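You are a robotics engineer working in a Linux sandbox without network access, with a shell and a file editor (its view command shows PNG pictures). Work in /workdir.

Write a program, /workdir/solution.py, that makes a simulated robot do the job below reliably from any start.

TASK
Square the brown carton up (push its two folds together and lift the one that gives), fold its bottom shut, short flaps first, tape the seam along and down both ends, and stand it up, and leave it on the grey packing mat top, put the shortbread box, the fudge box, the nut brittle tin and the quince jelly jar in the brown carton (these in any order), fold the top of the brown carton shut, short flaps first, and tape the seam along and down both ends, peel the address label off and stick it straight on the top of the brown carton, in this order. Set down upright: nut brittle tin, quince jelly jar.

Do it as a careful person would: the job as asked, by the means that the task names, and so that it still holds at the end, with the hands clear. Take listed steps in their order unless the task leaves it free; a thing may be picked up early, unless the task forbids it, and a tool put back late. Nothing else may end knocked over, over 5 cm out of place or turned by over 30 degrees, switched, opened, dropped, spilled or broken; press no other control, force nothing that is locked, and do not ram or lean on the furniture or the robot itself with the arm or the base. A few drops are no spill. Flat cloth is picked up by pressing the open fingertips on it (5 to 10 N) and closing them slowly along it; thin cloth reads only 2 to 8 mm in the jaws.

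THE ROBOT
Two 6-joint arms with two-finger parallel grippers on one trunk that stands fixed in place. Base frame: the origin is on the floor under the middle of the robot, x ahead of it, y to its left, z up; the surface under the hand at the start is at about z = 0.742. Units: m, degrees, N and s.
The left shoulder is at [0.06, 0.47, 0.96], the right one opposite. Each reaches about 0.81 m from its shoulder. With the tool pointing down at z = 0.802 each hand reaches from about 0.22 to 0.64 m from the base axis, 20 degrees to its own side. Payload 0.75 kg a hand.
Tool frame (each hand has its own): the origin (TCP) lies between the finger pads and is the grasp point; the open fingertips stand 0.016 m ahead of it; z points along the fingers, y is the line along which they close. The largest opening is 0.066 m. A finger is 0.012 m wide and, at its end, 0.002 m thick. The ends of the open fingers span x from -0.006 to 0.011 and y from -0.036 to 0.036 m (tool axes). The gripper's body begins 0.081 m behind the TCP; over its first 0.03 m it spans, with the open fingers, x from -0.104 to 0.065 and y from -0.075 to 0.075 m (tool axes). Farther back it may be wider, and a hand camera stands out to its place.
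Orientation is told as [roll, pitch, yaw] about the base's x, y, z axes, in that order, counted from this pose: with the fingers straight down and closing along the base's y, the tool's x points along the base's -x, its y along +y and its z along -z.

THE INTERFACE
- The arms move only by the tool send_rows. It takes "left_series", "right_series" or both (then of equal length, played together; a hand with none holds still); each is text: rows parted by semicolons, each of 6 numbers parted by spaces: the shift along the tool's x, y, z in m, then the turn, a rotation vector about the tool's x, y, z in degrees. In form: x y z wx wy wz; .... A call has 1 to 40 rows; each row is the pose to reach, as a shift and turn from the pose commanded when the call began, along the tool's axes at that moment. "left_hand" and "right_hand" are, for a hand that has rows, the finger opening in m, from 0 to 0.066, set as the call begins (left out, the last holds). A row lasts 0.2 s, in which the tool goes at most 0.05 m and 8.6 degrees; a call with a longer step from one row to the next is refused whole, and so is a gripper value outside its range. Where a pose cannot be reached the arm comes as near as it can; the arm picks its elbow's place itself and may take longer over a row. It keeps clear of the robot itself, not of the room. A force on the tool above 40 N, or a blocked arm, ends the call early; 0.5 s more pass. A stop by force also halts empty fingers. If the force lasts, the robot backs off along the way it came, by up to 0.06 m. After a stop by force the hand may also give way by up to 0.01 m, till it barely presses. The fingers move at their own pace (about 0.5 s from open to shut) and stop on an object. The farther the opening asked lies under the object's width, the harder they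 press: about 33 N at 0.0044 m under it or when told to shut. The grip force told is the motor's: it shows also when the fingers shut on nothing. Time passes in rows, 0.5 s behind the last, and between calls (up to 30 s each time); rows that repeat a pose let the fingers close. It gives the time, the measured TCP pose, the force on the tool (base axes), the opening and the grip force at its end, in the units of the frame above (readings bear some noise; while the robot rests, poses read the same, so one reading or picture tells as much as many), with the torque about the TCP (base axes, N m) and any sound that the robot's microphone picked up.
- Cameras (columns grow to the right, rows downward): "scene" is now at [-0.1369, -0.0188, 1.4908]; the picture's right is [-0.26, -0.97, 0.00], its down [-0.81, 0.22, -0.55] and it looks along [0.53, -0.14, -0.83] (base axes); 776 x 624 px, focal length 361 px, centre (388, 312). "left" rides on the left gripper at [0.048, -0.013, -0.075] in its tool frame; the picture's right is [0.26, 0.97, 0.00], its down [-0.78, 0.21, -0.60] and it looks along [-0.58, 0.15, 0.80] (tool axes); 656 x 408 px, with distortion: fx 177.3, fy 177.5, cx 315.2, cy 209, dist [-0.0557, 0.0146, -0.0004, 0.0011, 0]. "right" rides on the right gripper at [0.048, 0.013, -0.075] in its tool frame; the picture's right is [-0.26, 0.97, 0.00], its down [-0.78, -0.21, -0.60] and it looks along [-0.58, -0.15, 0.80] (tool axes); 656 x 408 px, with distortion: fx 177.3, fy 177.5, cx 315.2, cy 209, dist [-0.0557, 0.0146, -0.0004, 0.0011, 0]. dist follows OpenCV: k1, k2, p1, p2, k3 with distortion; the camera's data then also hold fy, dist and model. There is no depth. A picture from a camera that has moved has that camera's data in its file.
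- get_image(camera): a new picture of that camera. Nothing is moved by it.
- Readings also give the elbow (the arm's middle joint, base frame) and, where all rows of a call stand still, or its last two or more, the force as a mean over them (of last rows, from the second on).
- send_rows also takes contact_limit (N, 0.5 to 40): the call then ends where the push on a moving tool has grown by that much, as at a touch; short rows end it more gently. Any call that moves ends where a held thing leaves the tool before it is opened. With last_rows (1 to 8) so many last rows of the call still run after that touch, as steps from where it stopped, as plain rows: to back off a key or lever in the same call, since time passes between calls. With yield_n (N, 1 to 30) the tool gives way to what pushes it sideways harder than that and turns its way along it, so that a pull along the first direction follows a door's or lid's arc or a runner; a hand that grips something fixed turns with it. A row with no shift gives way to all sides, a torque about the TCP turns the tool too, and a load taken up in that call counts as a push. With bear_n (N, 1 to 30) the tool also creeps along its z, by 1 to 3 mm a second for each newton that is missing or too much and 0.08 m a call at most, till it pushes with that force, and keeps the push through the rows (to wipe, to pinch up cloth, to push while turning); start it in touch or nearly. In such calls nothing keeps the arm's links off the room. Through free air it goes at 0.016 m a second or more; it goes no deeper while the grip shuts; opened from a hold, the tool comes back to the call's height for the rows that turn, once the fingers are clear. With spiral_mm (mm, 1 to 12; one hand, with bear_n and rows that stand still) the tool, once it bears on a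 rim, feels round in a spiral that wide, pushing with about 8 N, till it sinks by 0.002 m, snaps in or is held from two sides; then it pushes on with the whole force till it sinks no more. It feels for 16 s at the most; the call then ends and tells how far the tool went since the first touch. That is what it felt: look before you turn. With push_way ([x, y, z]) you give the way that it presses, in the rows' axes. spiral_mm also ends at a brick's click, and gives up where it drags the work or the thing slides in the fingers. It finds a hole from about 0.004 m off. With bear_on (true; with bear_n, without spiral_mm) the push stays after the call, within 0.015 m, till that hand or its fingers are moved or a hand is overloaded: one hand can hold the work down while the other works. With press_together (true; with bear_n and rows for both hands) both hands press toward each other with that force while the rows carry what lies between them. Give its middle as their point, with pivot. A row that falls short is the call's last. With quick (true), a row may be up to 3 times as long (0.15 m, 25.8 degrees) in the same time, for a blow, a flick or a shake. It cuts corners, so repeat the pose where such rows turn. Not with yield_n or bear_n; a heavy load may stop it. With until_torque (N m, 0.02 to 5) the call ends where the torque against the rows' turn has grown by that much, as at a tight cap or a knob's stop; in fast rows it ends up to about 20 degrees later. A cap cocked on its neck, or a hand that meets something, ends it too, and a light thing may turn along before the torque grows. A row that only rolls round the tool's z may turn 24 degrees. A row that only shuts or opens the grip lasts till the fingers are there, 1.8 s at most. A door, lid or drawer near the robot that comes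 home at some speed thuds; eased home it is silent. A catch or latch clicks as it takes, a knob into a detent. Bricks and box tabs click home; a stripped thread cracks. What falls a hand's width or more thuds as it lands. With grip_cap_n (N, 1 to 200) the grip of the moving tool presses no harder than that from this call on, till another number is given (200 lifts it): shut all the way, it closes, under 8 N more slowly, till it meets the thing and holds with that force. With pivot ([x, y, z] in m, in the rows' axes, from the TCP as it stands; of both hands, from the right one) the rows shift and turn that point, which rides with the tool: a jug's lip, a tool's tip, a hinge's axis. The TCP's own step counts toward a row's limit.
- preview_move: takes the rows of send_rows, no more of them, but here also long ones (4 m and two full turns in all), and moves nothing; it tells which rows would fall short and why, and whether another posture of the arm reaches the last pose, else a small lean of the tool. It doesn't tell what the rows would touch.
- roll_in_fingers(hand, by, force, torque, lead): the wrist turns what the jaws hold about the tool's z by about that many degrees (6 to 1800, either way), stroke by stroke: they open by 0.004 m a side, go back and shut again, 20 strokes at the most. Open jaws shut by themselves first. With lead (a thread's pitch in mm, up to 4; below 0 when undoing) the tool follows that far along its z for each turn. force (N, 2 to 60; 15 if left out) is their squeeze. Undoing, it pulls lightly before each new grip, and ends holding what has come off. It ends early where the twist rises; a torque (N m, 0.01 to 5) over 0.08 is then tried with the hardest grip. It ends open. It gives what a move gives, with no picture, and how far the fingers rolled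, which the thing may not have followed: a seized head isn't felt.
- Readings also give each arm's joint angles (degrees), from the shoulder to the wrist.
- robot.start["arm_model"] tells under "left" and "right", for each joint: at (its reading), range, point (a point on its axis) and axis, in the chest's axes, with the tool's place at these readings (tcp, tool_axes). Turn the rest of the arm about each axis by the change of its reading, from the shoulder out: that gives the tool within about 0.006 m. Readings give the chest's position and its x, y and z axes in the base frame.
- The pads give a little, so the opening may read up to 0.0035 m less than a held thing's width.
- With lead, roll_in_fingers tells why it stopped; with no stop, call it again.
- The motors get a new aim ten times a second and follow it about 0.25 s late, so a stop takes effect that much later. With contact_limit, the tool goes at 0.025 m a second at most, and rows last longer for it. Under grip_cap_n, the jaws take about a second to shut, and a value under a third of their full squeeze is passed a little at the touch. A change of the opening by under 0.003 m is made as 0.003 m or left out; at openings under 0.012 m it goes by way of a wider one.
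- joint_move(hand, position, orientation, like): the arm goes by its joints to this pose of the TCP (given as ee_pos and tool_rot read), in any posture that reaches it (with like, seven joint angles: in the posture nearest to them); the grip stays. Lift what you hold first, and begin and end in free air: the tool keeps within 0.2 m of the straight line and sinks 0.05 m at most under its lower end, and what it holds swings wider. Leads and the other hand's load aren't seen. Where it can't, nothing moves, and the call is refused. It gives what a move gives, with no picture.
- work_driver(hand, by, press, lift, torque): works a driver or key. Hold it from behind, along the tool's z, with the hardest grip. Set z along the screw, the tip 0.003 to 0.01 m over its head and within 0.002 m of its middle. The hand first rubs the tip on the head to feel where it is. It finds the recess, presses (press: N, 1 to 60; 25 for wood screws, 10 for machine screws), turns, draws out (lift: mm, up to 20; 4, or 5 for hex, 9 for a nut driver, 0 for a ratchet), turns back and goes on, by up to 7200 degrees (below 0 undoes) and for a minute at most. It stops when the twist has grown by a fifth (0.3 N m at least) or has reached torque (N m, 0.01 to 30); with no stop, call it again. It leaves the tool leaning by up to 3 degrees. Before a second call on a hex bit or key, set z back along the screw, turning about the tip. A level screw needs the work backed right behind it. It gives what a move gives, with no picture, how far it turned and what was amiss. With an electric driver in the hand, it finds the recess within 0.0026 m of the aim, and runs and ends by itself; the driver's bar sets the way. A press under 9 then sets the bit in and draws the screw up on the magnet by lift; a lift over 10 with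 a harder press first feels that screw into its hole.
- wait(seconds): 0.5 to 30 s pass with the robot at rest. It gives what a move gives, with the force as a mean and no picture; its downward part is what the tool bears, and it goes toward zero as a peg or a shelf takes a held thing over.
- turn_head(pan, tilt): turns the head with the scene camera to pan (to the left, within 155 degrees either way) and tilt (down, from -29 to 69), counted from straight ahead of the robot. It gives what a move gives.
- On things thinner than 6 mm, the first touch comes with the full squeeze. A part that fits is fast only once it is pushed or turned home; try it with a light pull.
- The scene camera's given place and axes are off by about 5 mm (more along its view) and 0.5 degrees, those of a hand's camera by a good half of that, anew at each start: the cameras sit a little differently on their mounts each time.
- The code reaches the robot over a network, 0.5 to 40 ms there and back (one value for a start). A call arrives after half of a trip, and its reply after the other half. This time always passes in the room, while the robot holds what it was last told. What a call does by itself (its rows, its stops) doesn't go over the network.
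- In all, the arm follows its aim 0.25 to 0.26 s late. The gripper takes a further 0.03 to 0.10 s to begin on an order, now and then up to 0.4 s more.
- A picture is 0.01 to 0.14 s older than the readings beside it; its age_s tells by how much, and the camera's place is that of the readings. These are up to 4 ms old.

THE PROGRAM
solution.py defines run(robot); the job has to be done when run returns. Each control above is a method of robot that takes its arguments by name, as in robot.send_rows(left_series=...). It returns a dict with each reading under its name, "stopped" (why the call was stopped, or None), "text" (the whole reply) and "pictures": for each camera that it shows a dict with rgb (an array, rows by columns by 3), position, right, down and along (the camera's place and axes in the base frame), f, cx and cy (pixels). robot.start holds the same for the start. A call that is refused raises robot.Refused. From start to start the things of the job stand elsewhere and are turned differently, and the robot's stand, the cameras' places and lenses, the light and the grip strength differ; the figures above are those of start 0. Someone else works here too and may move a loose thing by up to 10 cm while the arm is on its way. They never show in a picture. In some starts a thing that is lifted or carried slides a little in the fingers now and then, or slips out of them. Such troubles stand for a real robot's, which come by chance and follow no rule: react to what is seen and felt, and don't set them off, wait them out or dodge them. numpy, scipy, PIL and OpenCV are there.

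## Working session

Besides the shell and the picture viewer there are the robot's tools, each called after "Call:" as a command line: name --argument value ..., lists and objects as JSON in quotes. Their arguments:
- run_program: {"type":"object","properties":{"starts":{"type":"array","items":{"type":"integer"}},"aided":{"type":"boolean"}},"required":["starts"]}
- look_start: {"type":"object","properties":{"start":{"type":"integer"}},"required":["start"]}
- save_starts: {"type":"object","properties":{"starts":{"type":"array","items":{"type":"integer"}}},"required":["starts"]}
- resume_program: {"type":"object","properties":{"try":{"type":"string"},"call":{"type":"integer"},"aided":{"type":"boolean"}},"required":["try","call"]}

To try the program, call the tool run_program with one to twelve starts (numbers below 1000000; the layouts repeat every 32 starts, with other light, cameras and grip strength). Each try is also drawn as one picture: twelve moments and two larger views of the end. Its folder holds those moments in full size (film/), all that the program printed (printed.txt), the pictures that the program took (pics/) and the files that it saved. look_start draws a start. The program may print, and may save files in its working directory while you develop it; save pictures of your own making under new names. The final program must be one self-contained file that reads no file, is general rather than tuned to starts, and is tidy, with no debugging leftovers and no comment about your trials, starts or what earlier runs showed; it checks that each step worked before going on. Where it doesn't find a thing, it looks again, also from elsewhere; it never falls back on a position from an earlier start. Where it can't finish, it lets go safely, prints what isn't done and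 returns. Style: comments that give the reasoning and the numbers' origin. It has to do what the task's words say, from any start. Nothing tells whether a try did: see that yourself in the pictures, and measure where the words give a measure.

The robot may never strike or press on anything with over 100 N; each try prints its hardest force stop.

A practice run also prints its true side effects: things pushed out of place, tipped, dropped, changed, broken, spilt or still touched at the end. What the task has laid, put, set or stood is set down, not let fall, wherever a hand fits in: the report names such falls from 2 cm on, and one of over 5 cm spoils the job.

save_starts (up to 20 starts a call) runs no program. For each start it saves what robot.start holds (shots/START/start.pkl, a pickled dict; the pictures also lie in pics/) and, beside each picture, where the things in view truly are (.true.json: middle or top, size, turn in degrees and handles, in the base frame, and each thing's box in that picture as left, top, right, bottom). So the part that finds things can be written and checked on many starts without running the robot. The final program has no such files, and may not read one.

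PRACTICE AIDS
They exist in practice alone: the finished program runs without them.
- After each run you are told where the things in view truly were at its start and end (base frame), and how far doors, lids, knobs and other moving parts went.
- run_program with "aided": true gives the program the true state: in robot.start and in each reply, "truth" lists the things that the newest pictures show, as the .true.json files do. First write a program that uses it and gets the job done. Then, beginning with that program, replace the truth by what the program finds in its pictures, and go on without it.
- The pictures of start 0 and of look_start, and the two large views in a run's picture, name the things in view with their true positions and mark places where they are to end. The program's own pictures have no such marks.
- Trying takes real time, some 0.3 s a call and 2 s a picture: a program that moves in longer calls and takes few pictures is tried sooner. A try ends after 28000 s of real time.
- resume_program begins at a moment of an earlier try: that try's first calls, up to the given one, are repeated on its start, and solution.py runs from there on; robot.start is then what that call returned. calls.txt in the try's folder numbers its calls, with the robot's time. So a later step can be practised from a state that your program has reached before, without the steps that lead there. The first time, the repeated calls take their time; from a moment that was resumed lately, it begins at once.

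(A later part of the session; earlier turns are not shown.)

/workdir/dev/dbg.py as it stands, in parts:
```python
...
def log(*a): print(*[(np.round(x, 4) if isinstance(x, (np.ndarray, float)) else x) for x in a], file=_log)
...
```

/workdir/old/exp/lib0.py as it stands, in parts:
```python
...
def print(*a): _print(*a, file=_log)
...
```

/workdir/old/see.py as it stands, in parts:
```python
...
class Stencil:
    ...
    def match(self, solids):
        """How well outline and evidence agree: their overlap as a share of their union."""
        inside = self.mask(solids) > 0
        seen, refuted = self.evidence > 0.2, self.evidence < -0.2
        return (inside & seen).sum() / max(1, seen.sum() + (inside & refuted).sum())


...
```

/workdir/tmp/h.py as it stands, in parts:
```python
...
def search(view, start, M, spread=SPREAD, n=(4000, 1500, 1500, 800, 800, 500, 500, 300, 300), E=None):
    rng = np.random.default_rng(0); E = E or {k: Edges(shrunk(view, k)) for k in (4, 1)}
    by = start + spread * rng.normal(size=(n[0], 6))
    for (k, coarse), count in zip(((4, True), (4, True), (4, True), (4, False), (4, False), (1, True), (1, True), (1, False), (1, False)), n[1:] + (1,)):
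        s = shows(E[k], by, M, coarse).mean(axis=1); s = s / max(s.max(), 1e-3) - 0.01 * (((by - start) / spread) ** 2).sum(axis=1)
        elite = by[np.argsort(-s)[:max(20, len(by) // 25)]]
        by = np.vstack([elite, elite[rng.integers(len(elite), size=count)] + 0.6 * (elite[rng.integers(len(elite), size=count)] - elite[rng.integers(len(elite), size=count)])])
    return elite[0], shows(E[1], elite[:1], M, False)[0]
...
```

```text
truly, parts that move: brown carton left bottom flap turns from 90 (shut) to 0 (open) degrees: 0 at the start, 0 to 0 on the way, 0 at the end; brown carton front bottom flap turns from 90 (shut) to 0 (open) degrees: 0 at the start, -3.2 to 0.9 on the way, -3.2 at the end; brown carton left wall turns from 90 (shut) to 0 (open) degrees: 2 at the start, 2 to 135 on the way, 83.6 at the end; brown carton back bottom flap turns from 90 (shut) to 0 (open) degrees: 0 at the start, 0 to 0 on the way, 0 at the end; brown carton left top flap turns from 90 (shut) to 0 (open) degrees: 0 at the start, 0 to 0 on the way, 0 at the end; brown carton front top flap turns from 90 (shut) to 0 (open) degrees: 0 at the start, 0 to 0.8 on the way, 0.8 at the end; brown carton back wall turns from 90 (shut) to 0 (open) degrees: 178 at the start, 45 to 178 on the way, 96.4 at the end; brown carton back top flap turns from 90 (shut) to 0 (open) degrees: 0 at the start, 0 to 0 on the way, 0 at the end
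Could not square the carton up: the left hand has no way to carry the carton.
Could not square the carton up: the left hand has no way to carry the carton.
Could not square the carton up: the left hand has no way to carry the carton.
Could not square the carton up: the left hand has no way to carry the carton.

start 65: the program ran to its end; ended at 326 s after 183 calls; force stops 0; side effects: parcel front bottom is still touched; picture: runs/082_start65/film.png
truly, at the start (base frame, m): grey packing mat top top [0.51, -0.21, 0.741], turned -90.0 degrees; shortbread box middle [0.509, 0.157, 0.76], turned -5.0 degrees; brown carton inside top [0.471, -0.161, 0.82], turned -96.0 degrees; fudge box middle [0.42, 0.076, 0.758], turned -5.0 degrees; nut brittle tin middle [0.52, 0.049, 0.771], turned -85.0 degrees; quince jelly jar middle [0.325, -0.032, 0.769], turned 73.0 degrees; address label middle [0.64, 0.149, 0.815], turned -93.0 degrees; brown carton left bottom flap middle [0.434, -0.122, 0.75], turned to 0.0 degrees (shut 90.0, open 0.0); brown carton front bottom flap middle [0.427, -0.157, 0.743], turned to 0.0 degrees (shut 90.0, open 0.0); brown carton back bottom flap middle [0.411, -0.306, 0.752], turned to 0.0 degrees (shut 90.0, open 0.0); brown carton left wall middle [0.518, -0.131, 0.75], turned to 2.0 degrees (shut 90.0, open 0.0); brown carton back wall middle [0.5, -0.315, 0.752], turned to 178.0 degrees (shut 90.0, open 0.0); brown carton left top flap middle [0.603, -0.14, 0.75], turned to 0.0 degrees (shut 90.0, open 0.0); brown carton front top flap middle [0.603, -0.175, 0.743], turned to 0.0 degrees (shut 90.0, open 0.0); brown carton back top flap middle [0.588, -0.324, 0.752], turned to 0.0 degrees (shut 90.0, open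 0.0)
truly, at the end (base frame, m): brown carton middle [0.284, 0.438, 0.948], turned -12.0 degrees; grey packing mat top top [0.51, -0.21, 0.741], turned -90.0 degrees; shortbread box middle [0.509, 0.157, 0.76], turned -5.0 degrees; brown carton inside top [0.292, 0.494, 1.017], turned -12.0 degrees; fudge box middle [0.42, 0.076, 0.758], turned -5.0 degrees; nut brittle tin middle [0.52, 0.049, 0.771], turned -85.0 degrees; quince jelly jar middle [0.369, 0.19, 0.769], turned 93.0 degrees; address label middle [0.64, 0.149, 0.815], turned -93.0 degrees; brown carton front bottom flap middle [0.272, 0.407, 1.03], turned to -3.3 degrees (shut 90.0, open 0.0); brown carton left bottom flap middle [0.193, 0.499, 1.048], turned to -0.0 degrees (shut 90.0, open 0.0); brown carton right bottom flap middle [0.411, 0.451, 1.062], turned to -0.0 degrees (shut 90.0, open 0.0); brown carton back bottom flap middle [0.331, 0.539, 1.086], turned to 0.0 degrees (shut 90.0, open 0.0); brown carton left wall middle [0.205, 0.528, 0.969], turned to 77.0 degrees (shut 90.0, open 0.0); brown carton right wall middle [0.423, 0.48, 0.983], turned to 77.0 degrees (shut 90.0, open 0.0); brown carton back wall middle [0.343, 0.569, 1.003], turned to 103.0 degrees (shut 90.0, open 0.0); brown carton front top flap middle [0.296, 0.468, 0.865], turned to 0.8 degrees (shut 90.0, open 0.0)
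truly, parts that move: brown carton left bottom flap turns from 90 (shut) to 0 (open) degrees: 0 at the start, -0.1 to 0 on the way, -0 at the end; brown carton front bottom flap turns from 90 (shut) to 0 (open) degrees: 0 at the start, -3.4 to 1 on the way, -3.3 at the end; brown carton back bottom flap turns from 90 (shut) to 0 (open) degrees: 0 at the start, 0 to 0 on the way, 0 at the end; brown carton left wall turns from 90 (shut) to 0 (open) degrees: 2 at the start, 2 to 129.8 on the way, 77 at the end; brown carton back wall turns from 90 (shut) to 0 (open) degrees: 178 at the start, 50.2 to 178 on the way, 103 at the end; brown carton left top flap turns from 90 (shut) to 0 (open) degrees: 0 at the start, 0 to 0 on the way, 0 at the end; brown carton front top flap turns from 90 (shut) to 0 (open) degrees: 0 at the start, 0 to 1 on the way, 0.8 at the end; brown carton back top flap turns from 90 (shut) to 0 (open) degrees: 0 at the start, 0 to 0 on the way, 0 at the end
Could not square the carton up: the left hand has no way to carry the carton.
Could not square the carton up: the left hand has no way to carry the carton.
Could not square the carton up: the left hand has no way to carry the carton.
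Could not square the carton up: the left hand has no way to carry the carton.

start 71: the program ran to its end; ended at 217 s after 140 calls; force stops 0; side effects: parcel front bottom is still touched; picture: runs/082_start71/film.png
truly, at the start (base frame, m): brown carton middle [0.421, -0.171, 0.743], turned -78.0 degrees; grey packing mat top top [0.46, -0.16, 0.741], turned -90.0 degrees; shortbread box middle [0.354, 0.208, 0.76], turned 159.0 degrees; brown carton inside top [0.378, -0.179, 0.82], turned -78.0 degrees; fudge box middle [0.318, 0.104, 0.758], turned 132.0 degrees; nut brittle tin middle [0.464, 0.104, 0.771], turned -107.0 degrees; quince jelly jar middle [0.472, 0.207, 0.769], turned -131.0 degrees; address label middle [0.59, 0.17, 0.815], turned -76.0 degrees; brown carton left wall middle [0.414, -0.136, 0.75], turned to 2.0 degrees (shut 90.0, open 0.0); brown carton left bottom flap middle [0.331, -0.153, 0.75], turned to 0.0 degrees (shut 90.0, open 0.0); brown carton front bottom flap middle [0.334, -0.188, 0.743], turned to 0.0 degrees (shut 90.0, open 0.0); brown carton back wall middle [0.451, -0.317, 0.752], turned to 178.0 degrees (shut 90.0, open 0.0); brown carton left top flap middle [0.497, -0.119, 0.75], turned to 0.0 degrees (shut 90.0, open 0.0); brown carton back bottom flap middle [0.364, -0.335, 0.752], turned to 0.0 degrees (shut 90.0, open 0.0); brown carton front top flap middle [0.508, -0.153, 0.743], turned to 0.0 degrees (shut 90.0, open 0.0); brown carton back top flap middle [0.538, -0.3, 0.752], turned to 0.0 degrees (shut 90.0, open 0.0)
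truly, at the end (base frame, m): brown carton middle [0.304, 0.43, 0.948], turned -14.0 degrees; grey packing mat top top [0.46, -0.16, 0.741], turned -90.0 degrees; shortbread box middle [0.354, 0.208, 0.76], turned 159.0 degrees; brown carton inside top [0.308, 0.486, 1.016], turned -14.0 degrees; fudge box middle [0.318, 0.104, 0.758], turned 132.0 degrees; nut brittle tin middle [0.463, 0.11, 0.771], turned -110.0 degrees; quince jelly jar middle [0.472, 0.207, 0.769], turned -131.0 degrees; address label middle [0.59, 0.17, 0.815], turned -76.0 degrees; brown carton front bottom flap middle [0.284, 0.4, 1.029], turned to -3.6 degrees (shut 90.0, open 0.0); brown carton left bottom flap middle [0.202, 0.498, 1.038], turned to 0.4 degrees (shut 90.0, open 0.0); brown carton right bottom flap middle [0.416, 0.443, 1.071], turned to 0.0 degrees (shut 90.0, open 0.0); brown carton back bottom flap middle [0.331, 0.537, 1.086], turned to 0.0 degrees (shut 90.0, open 0.0); brown carton left wall middle [0.221, 0.525, 0.959], turned to 82.2 degrees (shut 90.0, open 0.0); brown carton right wall middle [0.435, 0.469, 0.993], turned to 82.2 degrees (shut 90.0, open 0.0); brown carton back wall middle [0.351, 0.564, 1.004], turned to 97.8 degrees (shut 90.0, open 0.0); brown carton front top flap middle [0.324, 0.458, 0.866], turned to 0.9 degrees (shut 90.0, open 0.0)
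truly, parts that move: brown carton left wall turns from 90 (shut) to 0 (open) degrees: 2 at the start, 2 to 135 on the way, 82.2 at the end; brown carton left bottom flap turns from 90 (shut) to 0 (open) degrees: 0 at the start, -0.9 to 0.4 on the way, 0.4 at the end; brown carton front bottom flap turns from 90 (shut) to 0 (open) degrees: 0 at the start, -3.6 to 1.2 on the way, -3.6 at the end; brown carton back wall turns from 90 (shut) to 0 (open) degrees: 178 at the start, 45 to 178 on the way, 97.8 at the end; brown carton left top flap turns from 90 (shut) to 0 (open) degrees: 0 at the start, 0 to 1.4 on the way, 1.4 at the end; brown carton back bottom flap turns from 90 (shut) to 0 (open) degrees: 0 at the start, 0 to 0 on the way, 0 at the end; brown carton front top flap turns from 90 (shut) to 0 (open) degrees: 0 at the start, 0 to 1 on the way, 0.9 at the end; brown carton back top flap turns from 90 (shut) to 0 (open) degrees: 0 at the start, 0 to 0 on the way, 0 at the end
Could not square the carton up: the left hand has no way to carry the carton.
Could not square the carton up: the left hand has no way to carry the carton.
Could not square the carton up: the left hand has no way to carry the carton.
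Could not square the carton up: the left hand has no way to carry the carton.

start 82: the program ran to its end; ended at 1240 s after 789 calls; force stops 1, the hardest at 41 N; side effects: none; picture: runs/082_start82/film.png
truly, at the start (base frame, m): grey packing mat top top [0.51, -0.21, 0.741], turned -90.0 degrees; shortbread box middle [0.41, 0.175, 0.76], turned 162.0 degrees; brown carton inside top [0.492, -0.185, 0.82], turned -96.0 degrees; fudge box middle [0.386, 0.062, 0.758], turned 44.0 degrees; nut brittle tin middle [0.485, 0.064, 0.771], turned -71.0 degrees; quince jelly jar middle [0.532, 0.142, 0.769], turned -74.0 degrees; address label middle [0.661, 0.126, 0.815], turned -91.0 degrees; brown carton back bottom flap middle [0.433, -0.33, 0.752], turned to 0.0 degrees (shut 90.0, open 0.0); brown carton back wall middle [0.522, -0.338, 0.752], turned to 178.0 degrees (shut 90.0, open 0.0); brown carton front bottom flap middle [0.448, -0.181, 0.743], turned to 0.0 degrees (shut 90.0, open 0.0); brown carton left bottom flap middle [0.455, -0.146, 0.75], turned to 0.0 degrees (shut 90.0, open 0.0); brown carton left wall middle [0.54, -0.154, 0.75], turned to 2.0 degrees (shut 90.0, open 0.0); brown carton back top flap middle [0.61, -0.347, 0.752], turned to 0.0 degrees (shut 90.0, open 0.0); brown carton front top flap middle [0.625, -0.198, 0.743], turned to 0.0 degrees (shut 90.0, open 0.0); red tape gun middle [0.509, -0.539, 0.769], turned 11.0 degrees; brown carton left top flap middle [0.624, -0.162, 0.75], turned to 0.0 degrees (shut 90.0, open 0.0)
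truly, at the end (base frame, m): brown carton middle [0.484, -0.2, 0.794], turned 156.0 degrees; grey packing mat top top [0.51, -0.21, 0.741], turned -90.0 degrees; address label middle [0.52, -0.1, 0.846], turned -113.0 degrees; red tape gun middle [0.506, -0.539, 0.769], turned 11.0 degrees; yellow dot key middle [0.371, -0.805, 0.749], turned 0.0 degrees; brown carton front top flap middle [0.5, -0.165, 0.844], turned to 90.2 degrees (shut 90.0, open 0.0)
truly, parts that move: brown carton back bottom flap turns from 90 (shut) to 0 (open) degrees: 0 at the start, -1.9 to 90.6 on the way, 90 at the end; brown carton back wall turns from 90 (shut) to 0 (open) degrees: 178 at the start, 45.4 to 178 on the way, 92.6 at the end; brown carton front bottom flap turns from 90 (shut) to 0 (open) degrees: 0 at the start, -4.6 to 90.5 on the way, 90 at the end; brown carton left bottom flap turns from 90 (shut) to 0 (open) degrees: 0 at the start, -1 to 172 on the way, 89.7 at the end; brown carton left wall turns from 90 (shut) to 0 (open) degrees: 2 at the start, 2 to 134.6 on the way, 87.4 at the end; brown carton back top flap turns from 90 (shut) to 0 (open) degrees: 0 at the start, -108.5 to 90.3 on the way, 90.3 at the end; brown carton front top flap turns from 90 (shut) to 0 (open) degrees: 0 at the start, -97.1 to 90.3 on the way, 90.2 at the end; brown carton left top flap turns from 90 (shut) to 0 (open) degrees: 0 at the start, -106 to 131.4 on the way, 90 at the end
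Could not square the carton up: stopped in row 1 (right hand): the force on the tool passed its limit at 41 N (the readings are from after the stop); the commanded pose is now the measured one.
Could not pack the goods: the shortbread box is not where it was.

start 87: the program ran to its end; ended at 1261 s after 807 calls; force stops 0; side effects: none; picture: runs/082_start87/film.png
truly, at the start (base frame, m): grey packing mat top top [0.51, -0.06, 0.741], turned -90.0 degrees; shortbread box middle [0.437, 0.335, 0.76], turned 176.0 degrees; brown carton inside top [0.457, -0.053, 0.82], turned -97.0 degrees; fudge box middle [0.385, 0.235, 0.758], turned 139.0 degrees; nut brittle tin middle [0.523, 0.219, 0.771], turned 6.0 degrees; quince jelly jar middle [0.558, 0.329, 0.769], turned -101.0 degrees; address label middle [0.655, 0.234, 0.815], turned -77.0 degrees; brown carton front bottom flap middle [0.413, -0.048, 0.743], turned to 0.0 degrees (shut 90.0, open 0.0); brown carton left bottom flap middle [0.421, -0.013, 0.75], turned to 0.0 degrees (shut 90.0, open 0.0); brown carton back bottom flap middle [0.394, -0.196, 0.752], turned to 0.0 degrees (shut 90.0, open 0.0); brown carton left wall middle [0.505, -0.024, 0.75], turned to 2.0 degrees (shut 90.0, open 0.0); brown carton back wall middle [0.482, -0.207, 0.752], turned to 178.0 degrees (shut 90.0, open 0.0); label feeder middle [0.68, 0.24, 0.777], turned -77.0 degrees; brown carton left top flap middle [0.59, -0.034, 0.75], turned to 0.0 degrees (shut 90.0, open 0.0); brown carton front top flap middle [0.589, -0.07, 0.743], turned to 0.0 degrees (shut 90.0, open 0.0)
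truly, at the end (base frame, m): brown carton middle [0.487, -0.199, 0.794], turned 157.0 degrees; address label middle [0.522, -0.101, 0.846], turned -113.0 degrees; yellow dot key middle [0.372, -0.655, 0.749], turned 0.0 degrees; blue dot key middle [0.43, -0.655, 0.749], turned 0.0 degrees; pink dot key middle [0.475, -0.655, 0.749], turned 0.0 degrees; red tape gun middle [0.545, -0.404, 0.769], turned -5.0 degrees; red dot key middle [0.537, -0.655, 0.749], turned 0.0 degrees; brown carton front top flap middle [0.502, -0.164, 0.844], turned to 90.1 degrees (shut 90.0, open 0.0)
truly, parts that move: brown carton front bottom flap turns from 90 (shut) to 0 (open) degrees: 0 at the start, -7.8 to 90.6 on the way, 90 at the end; brown carton left bottom flap turns from 90 (shut) to 0 (open) degrees: 0 at the start, 0 to 172 on the way, 89.7 at the end; brown carton back bottom flap turns from 90 (shut) to 0 (open) degrees: 0 at the start, -11.6 to 90.6 on the way, 90 at the end; brown carton left wall turns from 90 (shut) to 0 (open) degrees: 2 at the start, 2 to 135 on the way, 87.4 at the end; brown carton back wall turns from 90 (shut) to 0 (open) degrees: 178 at the start, 45 to 178 on the way, 92.6 at the end; brown carton left top flap turns from 90 (shut) to 0 (open) degrees: 0 at the start, -100.7 to 136.3 on the way, 90 at the end; brown carton front top flap turns from 90 (shut) to 0 (open) degrees: 0 at the start, -96.2 to 90.3 on the way, 90.1 at the end; brown carton right bottom flap turns from 90 (shut) to 0 (open) degrees: -0 at the start, -0 to 172 on the way, 89.8 at the end

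start 93: the program ran to its end; ended at 1285 s after 807 calls; force stops 0; side effects: none; picture: runs/082_start93/film.png
truly, at the start (base frame, m): brown carton middle [0.438, -0.217, 0.743], turned -91.0 degrees; grey packing mat top top [0.46, -0.26, 0.741], turned -90.0 degrees; shortbread box middle [0.311, 0.101, 0.76], turned 103.0 degrees; brown carton inside top [0.393, -0.215, 0.82], turned -91.0 degrees; fudge box middle [0.361, -0.019, 0.759], turned -86.0 degrees; nut brittle tin middle [0.644, -0.067, 0.771], turned 95.0 degrees; quince jelly jar middle [0.404, 0.073, 0.769], turned 9.0 degrees; address label middle [0.565, 0.091, 0.815], turned -123.0 degrees; brown carton front bottom flap middle [0.349, -0.214, 0.743], turned to 0.0 degrees (shut 90.0, open 0.0); brown carton back bottom flap middle [0.345, -0.364, 0.752], turned to 0.0 degrees (shut 90.0, open 0.0); brown carton back wall middle [0.434, -0.366, 0.752], turned to 178.0 degrees (shut 90.0, open 0.0); brown carton left bottom flap middle [0.354, -0.179, 0.75], turned to 0.0 degrees (shut 90.0, open 0.0); brown carton left wall middle [0.439, -0.182, 0.75], turned to 2.0 degrees (shut 90.0, open 0.0); brown carton front top flap middle [0.527, -0.219, 0.743], turned to 0.0 degrees (shut 90.0, open 0.0); brown carton left top flap middle [0.524, -0.184, 0.75], turned to 0.0 degrees (shut 90.0, open 0.0); brown carton back top flap middle [0.523, -0.369, 0.752], turned to 0.0 degrees (shut 90.0, open 0.0)
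truly, at the end (base frame, m): brown carton middle [0.444, -0.234, 0.794], turned 165.0 degrees; grey packing mat top top [0.46, -0.26, 0.741], turned -90.0 degrees; address label middle [0.47, -0.129, 0.846], turned -105.0 degrees; red tape gun middle [0.464, -0.575, 0.769], turned 5.0 degrees; brown carton front top flap middle [0.454, -0.197, 0.844], turned to 90.2 degrees (shut 90.0, open 0.0); brown carton right top flap middle [0.39, -0.139, 0.841], turned to 90.0 degrees (shut 90.0, open 0.0)
truly, parts that move: brown carton front bottom flap turns from 90 (shut) to 0 (open) degrees: 0 at the start, -4.6 to 90.6 on the way, 90 at the end; brown carton back bottom flap turns from 90 (shut) to 0 (open) degrees: 0 at the start, -11.3 to 90.6 on the way, 90 at the end; brown carton back wall turns from 90 (shut) to 0 (open) degrees: 178 at the start, 45 to 178 on the way, 92.6 at the end; brown carton left bottom flap turns from 90 (shut) to 0 (open) degrees: 0 at the start, -1.9 to 172 on the way, 89.7 at the end; brown carton left wall turns from 90 (shut) to 0 (open) degrees: 2 at the start, 2 to 135 on the way, 87.4 at the end; brown carton front top flap turns from 90 (shut) to 0 (open) degrees: 0 at the start, -96.3 to 90.3 on the way, 90.2 at the end; brown carton left top flap turns from 90 (shut) to 0 (open) degrees: 0 at the start, -108.5 to 131.1 on the way, 90 at the end; brown carton back top flap turns from 90 (shut) to 0 (open) degrees: 0 at the start, -104.9 to 90.3 on the way, 90.3 at the end
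Could not shut and tape the top: stopped in row 6 (right hand): the held thing left the tool; the commanded pose is now the measured one.

start 91: the program ran to its end; ended at 289 s after 168 calls; force stops 0; side effects: parcel front bottom is still touched; picture: runs/082_start91/film.png
truly, at the start (base frame, m): brown carton middle [0.424, -0.153, 0.743], turned -92.0 degrees; grey packing mat top top [0.46, -0.16, 0.741], turned -90.0 degrees; shortbread box middle [0.36, 0.204, 0.76], turned 11.0 degrees; brown carton inside top [0.379, -0.152, 0.82], turned -92.0 degrees; fudge box middle [0.32, 0.106, 0.758], turned -6.0 degrees; nut brittle tin middle [0.451, 0.102, 0.771], turned 98.0 degrees; quince jelly jar middle [0.506, 0.225, 0.769], turned -61.0 degrees; address label middle [0.599, 0.15, 0.815], turned -92.0 degrees; brown carton left bottom flap middle [0.34, -0.115, 0.75], turned to 0.0 degrees (shut 90.0, open 0.0); brown carton front bottom flap middle [0.335, -0.15, 0.743], turned to 0.0 degrees (shut 90.0, open 0.0); brown carton left wall middle [0.425, -0.118, 0.75], turned to 2.0 degrees (shut 90.0, open 0.0); brown carton back bottom flap middle [0.33, -0.3, 0.752], turned to 0.0 degrees (shut 90.0, open 0.0); brown carton back wall middle [0.419, -0.303, 0.752], turned to 178.0 degrees (shut 90.0, open 0.0); brown carton left top flap middle [0.51, -0.121, 0.75], turned to 0.0 degrees (shut 90.0, open 0.0); brown carton front top flap middle [0.513, -0.156, 0.743], turned to 0.0 degrees (shut 90.0, open 0.0); brown carton back top flap middle [0.508, -0.306, 0.752], turned to 0.0 degrees (shut 90.0, open 0.0)
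truly, at the end (base frame, m): brown carton middle [0.31, 0.434, 0.945], turned -13.0 degrees; grey packing mat top top [0.46, -0.16, 0.741], turned -90.0 degrees; shortbread box middle [0.36, 0.204, 0.76], turned 11.0 degrees; brown carton inside top [0.316, 0.491, 1.014], turned -13.0 degrees; fudge box middle [0.32, 0.106, 0.758], turned -6.0 degrees; nut brittle tin middle [0.451, 0.102, 0.771], turned 98.0 degrees; quince jelly jar middle [0.506, 0.225, 0.769], turned -61.0 degrees; address label middle [0.599, 0.15, 0.815], turned -92.0 degrees; brown carton front bottom flap middle [0.294, 0.404, 1.027], turned to -3.3 degrees (shut 90.0, open 0.0); brown carton left bottom flap middle [0.21, 0.501, 1.04], turned to 0.0 degrees (shut 90.0, open 0.0); brown carton right bottom flap middle [0.426, 0.449, 1.064], turned to -0.0 degrees (shut 90.0, open 0.0); brown carton back bottom flap middle [0.34, 0.541, 1.084], turned to 0.0 degrees (shut 90.0, open 0.0); brown carton left wall middle [0.225, 0.528, 0.961], turned to 82.4 degrees (shut 90.0, open 0.0); brown carton right wall middle [0.441, 0.477, 0.985], turned to 82.4 degrees (shut 90.0, open 0.0); brown carton back wall middle [0.356, 0.57, 1.001], turned to 97.6 degrees (shut 90.0, open 0.0); brown carton front top flap middle [0.326, 0.464, 0.863], turned to 1.1 degrees (shut 90.0, open 0.0)
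truly, parts that move: brown carton left bottom flap turns from 90 (shut) to 0 (open) degrees: 0 at the start, 0 to 0 on the way, 0 at the end; brown carton front bottom flap turns from 90 (shut) to 0 (open) degrees: 0 at the start, -3.3 to 1.3 on the way, -3.3 at the end; brown carton left wall turns from 90 (shut) to 0 (open) degrees: 2 at the start, 2 to 135 on the way, 82.4 at the end; brown carton back bottom flap turns from 90 (shut) to 0 (open) degrees: 0 at the start, 0 to 0 on the way, 0 at the end; brown carton back wall turns from 90 (shut) to 0 (open) degrees: 178 at the start, 45 to 178 on the way, 97.6 at the end; brown carton left top flap turns from 90 (shut) to 0 (open) degrees: 0 at the start, 0 to 0 on the way, 0 at the end; brown carton front top flap turns from 90 (shut) to 0 (open) degrees: 0 at the start, -0.1 to 1.2 on the way, 1.1 at the end; brown carton back top flap turns from 90 (shut) to 0 (open) degrees: 0 at the start, 0 to 0 on the way, 0 at the end
Could not square the carton up: the left hand has no way to carry the carton.
Could not square the carton up: the left hand has no way to carry the carton.
Could not square the carton up: the left hand has no way to carry the carton.
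Could not square the carton up: the left hand has no way to carry the carton.
```

```bash
cd /workdir; for s in 72 66 83 65 71 91 79 88 78 82 87 93; do echo "-- $s"; grep -E "pin_the_ledge|^#[0-9]+ (pin|back|unpinned|held) |TEXT.*left|STOP" runs/082_start$s/log.txt | head -7 | sed -E 's/f\[[^]]*\]//; s/ +/ /g' | cut -c1-170; done
```

```text
-- 72
l pin_the_ledge room 6 [0, 48] [74 38 73 -52 47 -10] 
#116 pin c[493 -219 748] yaw-118 zt90 sk2 | l e[-3 -1 3] F[-6 12 17] w0
#136 held 132 of 132 c[553 -106 799] yaw-117 zt90 sk134 | l e[-1 -1 3] F[-3 3 16] w0 r e[4 -2 1] F[-3 -2 2] w60
#137 back c[527 -157 820] yaw-117 zt90 sk86 | l e[-1 -1 3] F[-2 3 15] w0 r e[1 1 1] F[2 0 3] w60
#141 unpinned c[481 -140 820] yaw-119 zt89 sk84 | l e[1 -1 1] F[3 -9 -5] w16 r e[2 -0 3] F[1 0 -3] w60
-- 66
l pin_the_ledge room 14 [0, 48] [69 27 93 -58 34 -8] 
#91 pin c[485 -186 748] yaw-125 zt90 sk2 | l e[-0 -3 3] F[-5 10 18] w0
#111 held 132 of 132 c[562 -79 800] yaw-124 zt90 sk133 | l e[4 -2 2] F[-2 3 15] w0 r e[2 -1 1] F[-3 -4 2] w60
#112 back c[530 -126 820] yaw-124 zt90 sk86 | l e[4 -2 3] F[-2 5 14] w0 r e[1 -0 -0] F[1 1 3] w60
#116 unpinned c[484 -100 820] yaw-125 zt90 sk84 | l e[2 1 0] F[3 -6 -5] w16 r e[2 -1 1] F[1 0 -3] w60
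-- 83
l pin_the_ledge room 12 [0, 48] [73 33 83 -55 44 -5] 
#89 pin c[482 -191 748] yaw-117 zt90 sk2 | l e[-2 -1 3] F[-3 5 16] w0
#111 held 135 of 135 c[543 -76 798] yaw-117 zt90 sk135 | l e[-1 -1 3] F[-2 3 15] w0 r e[5 -2 1] F[-3 -3 4] w60
#112 back c[518 -125 820] yaw-117 zt90 sk88 | l e[-1 -1 3] F[-2 3 15] w0 r e[1 2 1] F[1 0 2] w60
#116 unpinned c[473 -105 820] yaw-118 zt89 sk86 | l e[1 1 1] F[2 -7 -5] w16 r e[1 -1 3] F[1 -2 -3] w60
-- 65
STOP 69 stopped in row 7 (left hand): the force on the tool changed by as much as was asked; the commanded pose now li
l pin_the_ledge room 10 [-10, 48] [74 34 80 -53 39 -13] 
#110 pin c[465 -224 748] yaw-117 zt90 sk2 | l e[-1 -2 5] F[-4 9 18] w0
#129 held 129 of 129 c[521 -113 803] yaw-116 zt90 sk130 | l e[1 -2 4] F[-3 4 15] w0 r e[3 -1 2] F[-3 -2 3] w60
#130 back c[495 -168 819] yaw-116 zt90 sk80 | l e[1 -2 4] F[-3 4 16] w0 r e[1 1 2] F[1 1 2] w60
#134 unpinned c[450 -145 818] yaw-117 zt90 sk78 | l e[2 1 1] F[2 -8 -6] w16 r e[1 0 3] F[-0 1 -1] w60
-- 71
l pin_the_ledge room 6 [0, 48] [64 25 97 -59 28 -11] 
#98 pin c[508 -167 748] yaw-121 zt90 sk2 | l e[-2 -2 3] F[-7 8 18] w0
#119 held 135 of 135 c[576 -56 798] yaw-120 zt90 sk135 | l e[1 -2 3] F[-2 2 11] w0 r e[4 -3 1] F[-7 -6 4] w60
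#120 back c[549 -103 820] yaw-120 zt90 sk89 | l e[1 -2 3] F[-3 2 13] w0 r e[0 0 0] F[2 1 2] w60
#124 unpinned c[503 -81 820] yaw-121 zt89 sk86 | l e[1 -2 2] F[3 -6 -5] w16 r e[1 -1 3] F[1 1 -3] w60
-- 91
l pin_the_ledge room 13 [0, 48] [71 30 87 -56 39 -8] 
#119 pin c[497 -193 748] yaw-114 zt90 sk2 | l e[-3 -1 3] F[-6 8 15] w0
#142 held 135 of 135 c[552 -73 798] yaw-112 zt90 sk135 | l e[0 -1 3] F[-1 3 14] w0 r e[5 -2 4] F[-7 -6 5] w60
#143 back c[531 -123 820] yaw-112 zt90 sk89 | l e[0 -2 3] F[-1 4 15] w0 r e[2 1 -0] F[1 2 2] w60
#147 unpinned c[484 -107 821] yaw-114 zt89 sk86 | l e[1 1 3] F[4 -6 -6] w16 r e[1 -2 4] F[2 -2 -2] w60
-- 79
l pin_the_ledge room 2 [-20, 45] [71 40 69 -31 33 -45] <- obst4 pt[ 0.02 -0.08 -0.08] at 4/6
#92 pin c[474 -282 748] yaw-121 zt90 sk2 | l e[-2 0 3] F[-5 9 16] w0
#110 held 126 of 126 c[539 -177 806] yaw-120 zt90 sk126 | l e[1 1 3] F[-2 4 13] w0 r e[4 -1 2] F[-3 -3 2] w60
#111 back c[507 -232 817] yaw-121 zt90 sk75 | l e[1 1 3] F[-1 1 13] w0 r e[1 -2 3] F[3 1 2] w60
#115 unpinned c[506 -230 817] yaw-121 zt90 sk75 | l e[-1 -0 -2] F[1 -5 -5] w16 r e[4 -1 2] F[1 -1 -2] w60
l pin_the_ledge room 1 [-28, 48] [72 42 67 149 -29 131] <- q2 at 5/6
#153 pin c[485 -248 816] yaw-113 zt90 sk72 | l e[-2 -1 3] F[-1 3 13] w0
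-- 88
l pin_the_ledge room 2 [-28, 52] [70 41 70 -40 23 -41] <- q2 at 5/6
#111 pin c[483 -285 748] yaw-113 zt90 sk2 | l e[-1 -2 7] F[-4 7 16] w0
#125 pin c[488 -292 748] yaw-114 zt90 sk2 | l e[-0 -4 7] F[-5 8 17] w0
#139 pin c[498 -293 748] yaw-120 zt90 sk2 | l e[-1 4 -0] F[-2 7 7] w0
#153 pin c[503 -301 748] yaw-123 zt90 sk2 | l e[-0 3 7] F[-4 10 4] w0
l pin_the_ledge room 3 [-28, 52] [69 40 73 -40 22 -40] 
#197 pin c[482 -282 748] yaw-113 zt90 sk2 | l e[-0 -2 7] F[-2 2 14] w0
-- 78
l pin_the_ledge room 14 [0, 48] [59 21 103 -63 26 -7] 
#154 pin c[548 -114 748] yaw-114 zt90 sk2 | l e[-1 -1 3] F[-5 6 15] w0
#176 held 135 of 135 c[604 6 799] yaw-113 zt90 sk134 | l e[1 -1 3] F[-3 3 13] w0 r e[3 -2 0] F[-3 -4 3] w60
#177 back c[582 -46 820] yaw-113 zt90 sk87 | l e[1 -1 3] F[-1 3 12] w0 r e[0 1 2] F[4 2 -5] w60
#181 unpinned c[582 -46 820] yaw-113 zt90 sk87 | l e[1 -2 2] F[4 -5 -5] w16 r e[2 -1 5] F[1 0 -4] w60
STOP 262 stopped in row 2 (right hand): the held thing left the tool; the commanded pose is now the measured one
-- 82
l pin_the_ledge room 6 [0, 48] [63 35 78 -45 30 -29] 
#97 pin c[528 -220 748] yaw-130 zt90 sk2 | l e[-0 -1 3] F[-4 9 14] w0
STOP 104 stopped in row 1 (right hand): the force on the tool passed its limit at 41 N (the readings are from after the
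l pin_the_ledge room 8 [-10, 48] [62 35 79 -40 26 -38] 
#142 pin c[534 -216 748] yaw-125 zt90 sk2 | l e[-1 -0 3] F[-4 5 15] w0
#164 held 135 of 135 c[609 -110 799] yaw-125 zt91 sk135 | l e[1 -0 3] F[-2 2 12] w0 r e[2 -1 2] F[-6 -3 4] w60
#165 back c[578 -156 820] yaw-125 zt90 sk88 | l e[1 -0 3] F[-2 3 13] w0 r e[1 1 1] F[2 1 2] w60
-- 87
l pin_the_ledge room 8 [-10, 45] [72 21 102 -56 34 -7] 
#93 pin c[468 -138 748] yaw-115 zt90 sk2 | l e[-0 -3 4] F[-6 11 20] w0
#114 held 135 of 135 c[527 -18 798] yaw-113 zt90 sk135 | l e[5 -3 4] F[0 3 16] w0 r e[3 -3 2] F[-8 -9 7] w60
#115 back c[505 -68 820] yaw-113 zt90 sk89 | l e[5 -3 4] F[-2 5 16] w0 r e[1 2 1] F[1 1 2] w60
#119 unpinned c[453 -49 820] yaw-115 zt90 sk86 | l e[1 -1 1] F[2 -5 -5] w16 r e[-1 -1 1] F[1 1 -3] w60
STOP 185 stopped in row 2 (right hand): the held thing left the tool; the commanded pose is now the measured one
STOP 202 stopped in row 2 (right hand): the held thing left the tool; the commanded pose is now the measured one
-- 93
STOP 103 stopped in row 7 (left hand): the force on the tool changed by as much as was asked; the commanded pose now li
l pin_the_ledge room 7 [-28, 48] [70 38 74 -38 28 -40] 
#135 pin c[497 -255 748] yaw-114 zt90 sk2 | l e[-2 -2 3] F[-4 6 13] w0
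#156 held 135 of 135 c[550 -135 798] yaw-113 zt90 sk135 | l e[-0 -2 3] F[-1 2 12] w0 r e[4 -2 1] F[-5 -4 4] w59
#157 back c[528 -185 820] yaw-113 zt90 sk88 | l e[-0 -2 3] F[-1 2 13] w0 r e[1 -0 1] F[1 1 2] w60
#161 unpinned c[528 -185 820] yaw-113 zt90 sk88 | l e[-0 1 -1] F[1 -7 -6] w16 r e[1 0 4] F[1 0 -3] w60
STOP 455 stopped in row 7 (right hand): the force on the tool changed by as much as was asked; the commanded pose now l
```

```bash
cd /workdir && ls runs/082_start83/film runs/082_start83/pics | tail -40 | tr '\n' ' '; ./lg 83 '#111 held' 16 170; diff <(sed -n '/^def open_flat/,/^def flap_grip/p' old/dev_081/steps.py | tail -8) /dev/null
```

```text
067_right.json 067_right.png 069_scene.json 069_scene.png 070_scene.json 070_scene.png 075_scene.json 075_scene.png 083_scene.json 083_scene.png 086_scene.json 086_scene.png 106_scene.json 106_scene.png 119_scene.json 119_scene.png 141_scene.json 141_scene.png 142_scene.json 142_scene.png 144_scene.json 144_scene.png 145_scene.json 145_scene.png 146_scene.json 146_scene.png 147_scene.json 147_scene.png 148_scene.json 148_scene.png 149_scene.json 149_scene.png 150_scene.json 150_scene.png 151_scene.json 151_scene.png 152_scene.json 152_scene.png 153_scene.json 153_scene.png == runs/082_start83
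#111 held 135 of 135 c[543 -76 798] yaw-117 zt90 sk135 f[-0 0 0 0 0 0 0 0] | l e[-1 -1 3] F[-2 3 15] w0 r e[5 -2 1] F[-3 -3 4] w60
#112 back c[518 -125 820] yaw-117 zt90 sk88 f[-0 0 0 0 0 0 0 0] | l e[-1 -1 3] F[-2 3 15] w0 r e[1 2 1] F[1 0 2] w60
#116 unpinned c[473 -105 820] yaw-118 zt89 sk86 f[1 0 0 0 0 0 0 0] | l e[1 1 1] F[2 -7 -5] w16 r e[1 -1 3] F[1 -2 -3] w60
#120 SEE c[589 -60 820] yaw-89 zt90 sk88 f[0 0 0 0 0 0 0 0] shown .14 err[258 -560 -162 -55 5] f[3 0 0 0]
#121 SEE c[672 -68 798] yaw179 zt90 sk45 f[0 0 0 0 0 0 0 0] shown .21 err[341 -568 -184 21 -52] f[-1 0 0 0]
--- sub 2 call 122 t 183 real 436
PLACE room 6 nr 6 c[480 -160 798] yaw-112 zt90 sk45 f[0 0 0 0 0 0 0 0]
r carry_the_carton room -180 None None 
l carry_the_carton room -180 None None 
STUCK 122 square the carton up the left hand has no way to carry the carton
#124 SEE c[672 -68 798] yaw179 zt90 sk45 f[0 0 0 0 0 0 0 0] shown .21 err[343 -569 -183 21 -52] f[-1 0 0 0]
#125 thing nut brittle tin [505 118 0] score 1.25 err[-2 0 0]
#125 thing quince jelly jar [525 213 0] score 1.01 err[-2 -2 0]
#125 thing fudge box [385 105 107] score 1.08 err[-1 0 1]
#125 thing shortbread box [352 222 33] score 1.06 err[-1 -0 -0]
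#125 thing label feeder [686 139 335] score 1.02 err[-1 1 1]
1,8d0
<         lift(range(30, -1, -10), 0.02); show(b, 'back')
<         b.expected = opened(carton, 10)
<     b.move("left", (None, None), raised(backed(b.goal("left"), 0.02), 0.005), *pin.route[1::-1])
<     b.move("right", backed(b.goal("right"), 0.05), raised(backed(b.goal("right"), 0.05), 0.12))
<     finish(b)
< 
< 
< def flap_grip(carton, i, swing, side, offset, bend=0.0):
```

View /workdir/runs/082_start83/film.png

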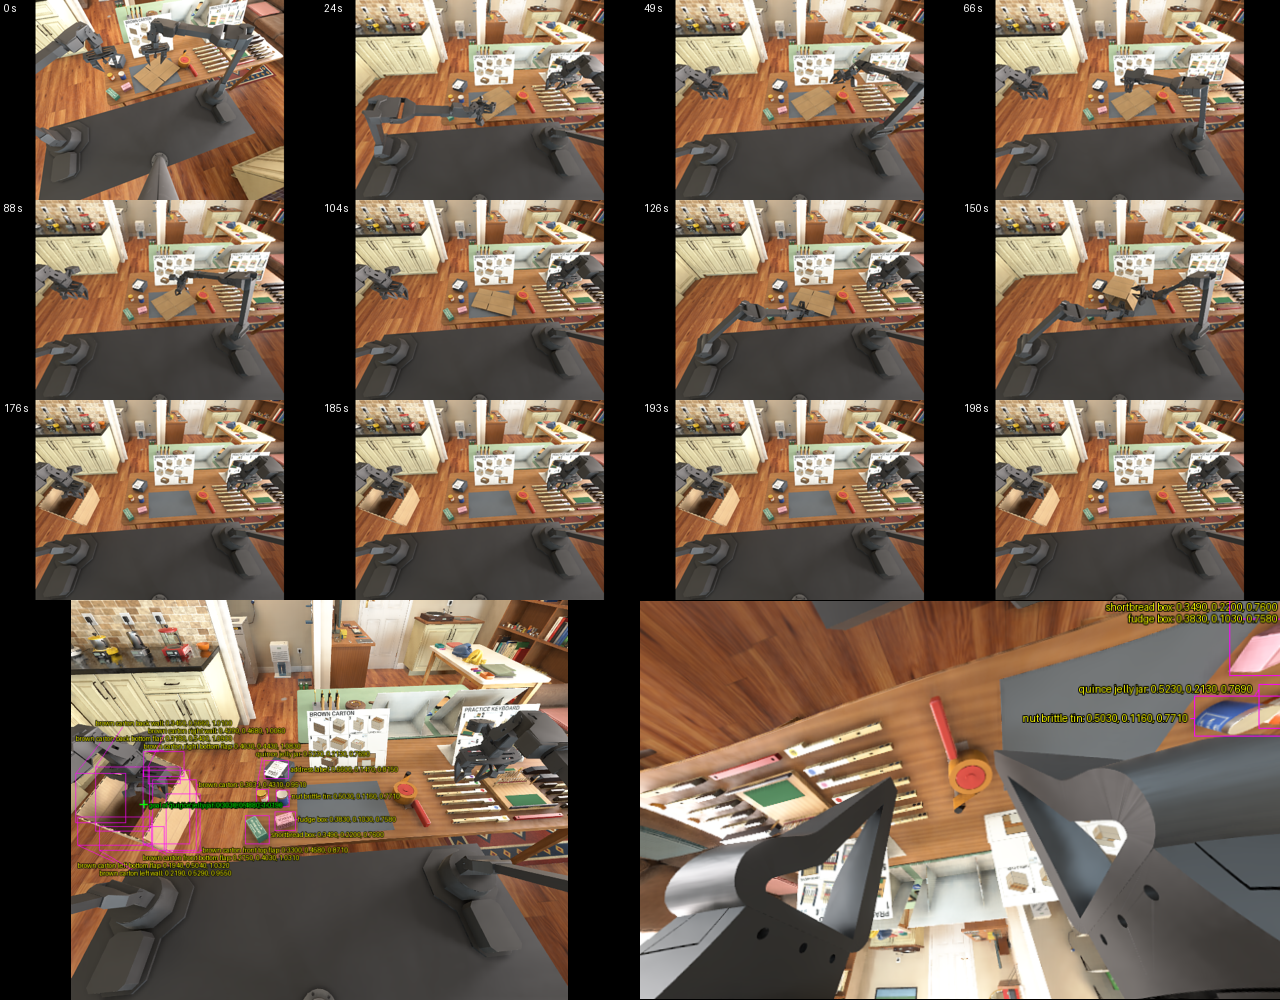

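```bash
cd /workdir && for r in runs/07[79]_start* runs/081_start*; do python3 - $r <<'E'
import sys,re
try: L=open(sys.argv[1]+'/log.txt').read().split('\n')
except Exception: sys.exit()
opt=pin=None; o=[]
for i,l in enumerate(L):
    if 'pin_the_ledge' in l: opt=re.search(r'\[.*?\]',l)
    if re.match(r'#\d+ pin ',l): pin=re.search(r'l e\[(.*?)\] F\[(.*?)\]',l); lev=re.search(r'ledge (\S+)',L[i-1])
    if re.match(r'#\d+ back ',l):
        n=next((j for j in range(i+1,len(L)) if L[j].startswith('--- sub') or re.match(r'#\d+ back |STUCK',L[j])),None)
        if n and L[n].startswith('--- sub'):
            s=[x for x in L[i:n] if ' SEE ' in x]
            if len(s)>=2:
                def tr(x):
                    c=list(map(int,re.search(r'c\[(.*?)\]',x)[1].split())); e=list(map(int,re.search(r'err\[(.*?)\]',x)[1].split())); return c[0]-e[0],c[1]-e[1],c[2]-e[2]
                a,b=tr(s[0]),tr(s[-1]); o.append('%s lev %s F[%s] moved %s'%(opt and opt[0],lev and lev[1],pin[2],tuple(y-x for x,y in zip(a,b))))
if o: print(sys.argv[1][5:],' | '.join(o))
E
done; ./lg 8 ' back ' 14 150
```

```text
079_start21 [-10, 48] lev 0.0024 F[-6 10 17] moved (-1, 1, -1)
079_start5 [-10, 48] lev 0.0034 F[-5 10 17] moved (-1, 1, -1)
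079_start8 [-10, 48] lev 0.0026 F[-4 7 16] moved (-3, 2, 0)
081_start10 [-20, 48] lev 0.0029 F[-3 4 13] moved (0, 0, 0)
081_start11 [-10, 45] lev 0.003 F[-4 8 19] moved (0, 1, 0)
081_start14 [0, 45] lev 0.0028 F[-6 11 21] moved (0, -2, -1)
081_start15 [-20, 45] lev 0.0029 F[-4 11 16] moved (-2, 1, 0)
081_start16 [-10, 45] lev 0.0044 F[-5 10 19] moved (-2, 1, 0)
081_start19 [-10, 45] lev 0.0034 F[-6 10 18] moved (-1, 0, -1)
081_start2 [0, 48] lev 0.0029 F[-6 10 20] moved (-223, 168, 27)
081_start21 [-20, 45] lev 0.0031 F[-6 9 17] moved (-1, 0, 0)
081_start5 [-10, 48] lev 0.0032 F[-4 5 15] moved (-81, 20, -3)
081_start8 [-10, 48] lev 0.0027 F[-1 5 16] moved (-206, 656, 144)
== runs/081_start8
#139 back c[518 -147 820] yaw-109 zt90 sk89 f[-0 0 0 0 0 0 0 0] | l e[-1 -3 3] F[-1 2 15] w0 r e[-0 1 1] F[1 -0 2] w60
#140 SEE c[513 -150 820] yaw-110 zt90 sk89 f[0 0 0 0 0 0 0 0] shown .24 err[1 0 -0 -1 0] f[0 0 0 0]
#145 SEE c[590 -105 820] yaw-86 zt90 sk94 f[0 0 0 0 0 0 0 0] shown .10 err[283 -612 -146 -60 14] f[3 0 0 0]
#146 SEE c[667 -227 797] yaw178 zt90 sk44 f[0 0 0 0 0 0 0 0] shown .15 err[360 -733 -168 13 -57] f[-0 0 0 0]
#149 SEE c[668 -152 797] yaw178 zt90 sk44 f[0 0 0 0 0 0 0 0] shown .14 err[362 -658 -167 12 -57] f[-0 0 0 0]
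--- sub 2 call 150 t 240 real 474
r lift_the_fold room 14 [58, 62] [57 32 95 117 -72 -147] 
l pin_the_ledge room -180 None None 
STUCK 150 square the carton up the left hand has no way to pin the ledge
#152 SEE c[667 -152 797] yaw178 zt90 sk44 f[0 0 0 0 0 0 0 0] shown .15 err[362 -658 -167 12 -57] f[-0 0 0 0]
#153 SEE c[667 -151 797] yaw178 zt90 sk44 f[0 0 0 0 0 0 0 0] shown .14 err[362 -657 -167 12 -57] f[-0 0 0 0]
#156 SEE c[668 -123 797] yaw179 zt90 sk44 f[0 0 0 0 0 0 0 0] shown .14 err[363 -629 -167 13 -57] f[-0 0 0 0]
#157 thing nut brittle tin [430 69 55] score 1.24 err[2 0 0]
#157 thing quince jelly jar [473 139 0] score 1.18 err[2 -1 0]
```

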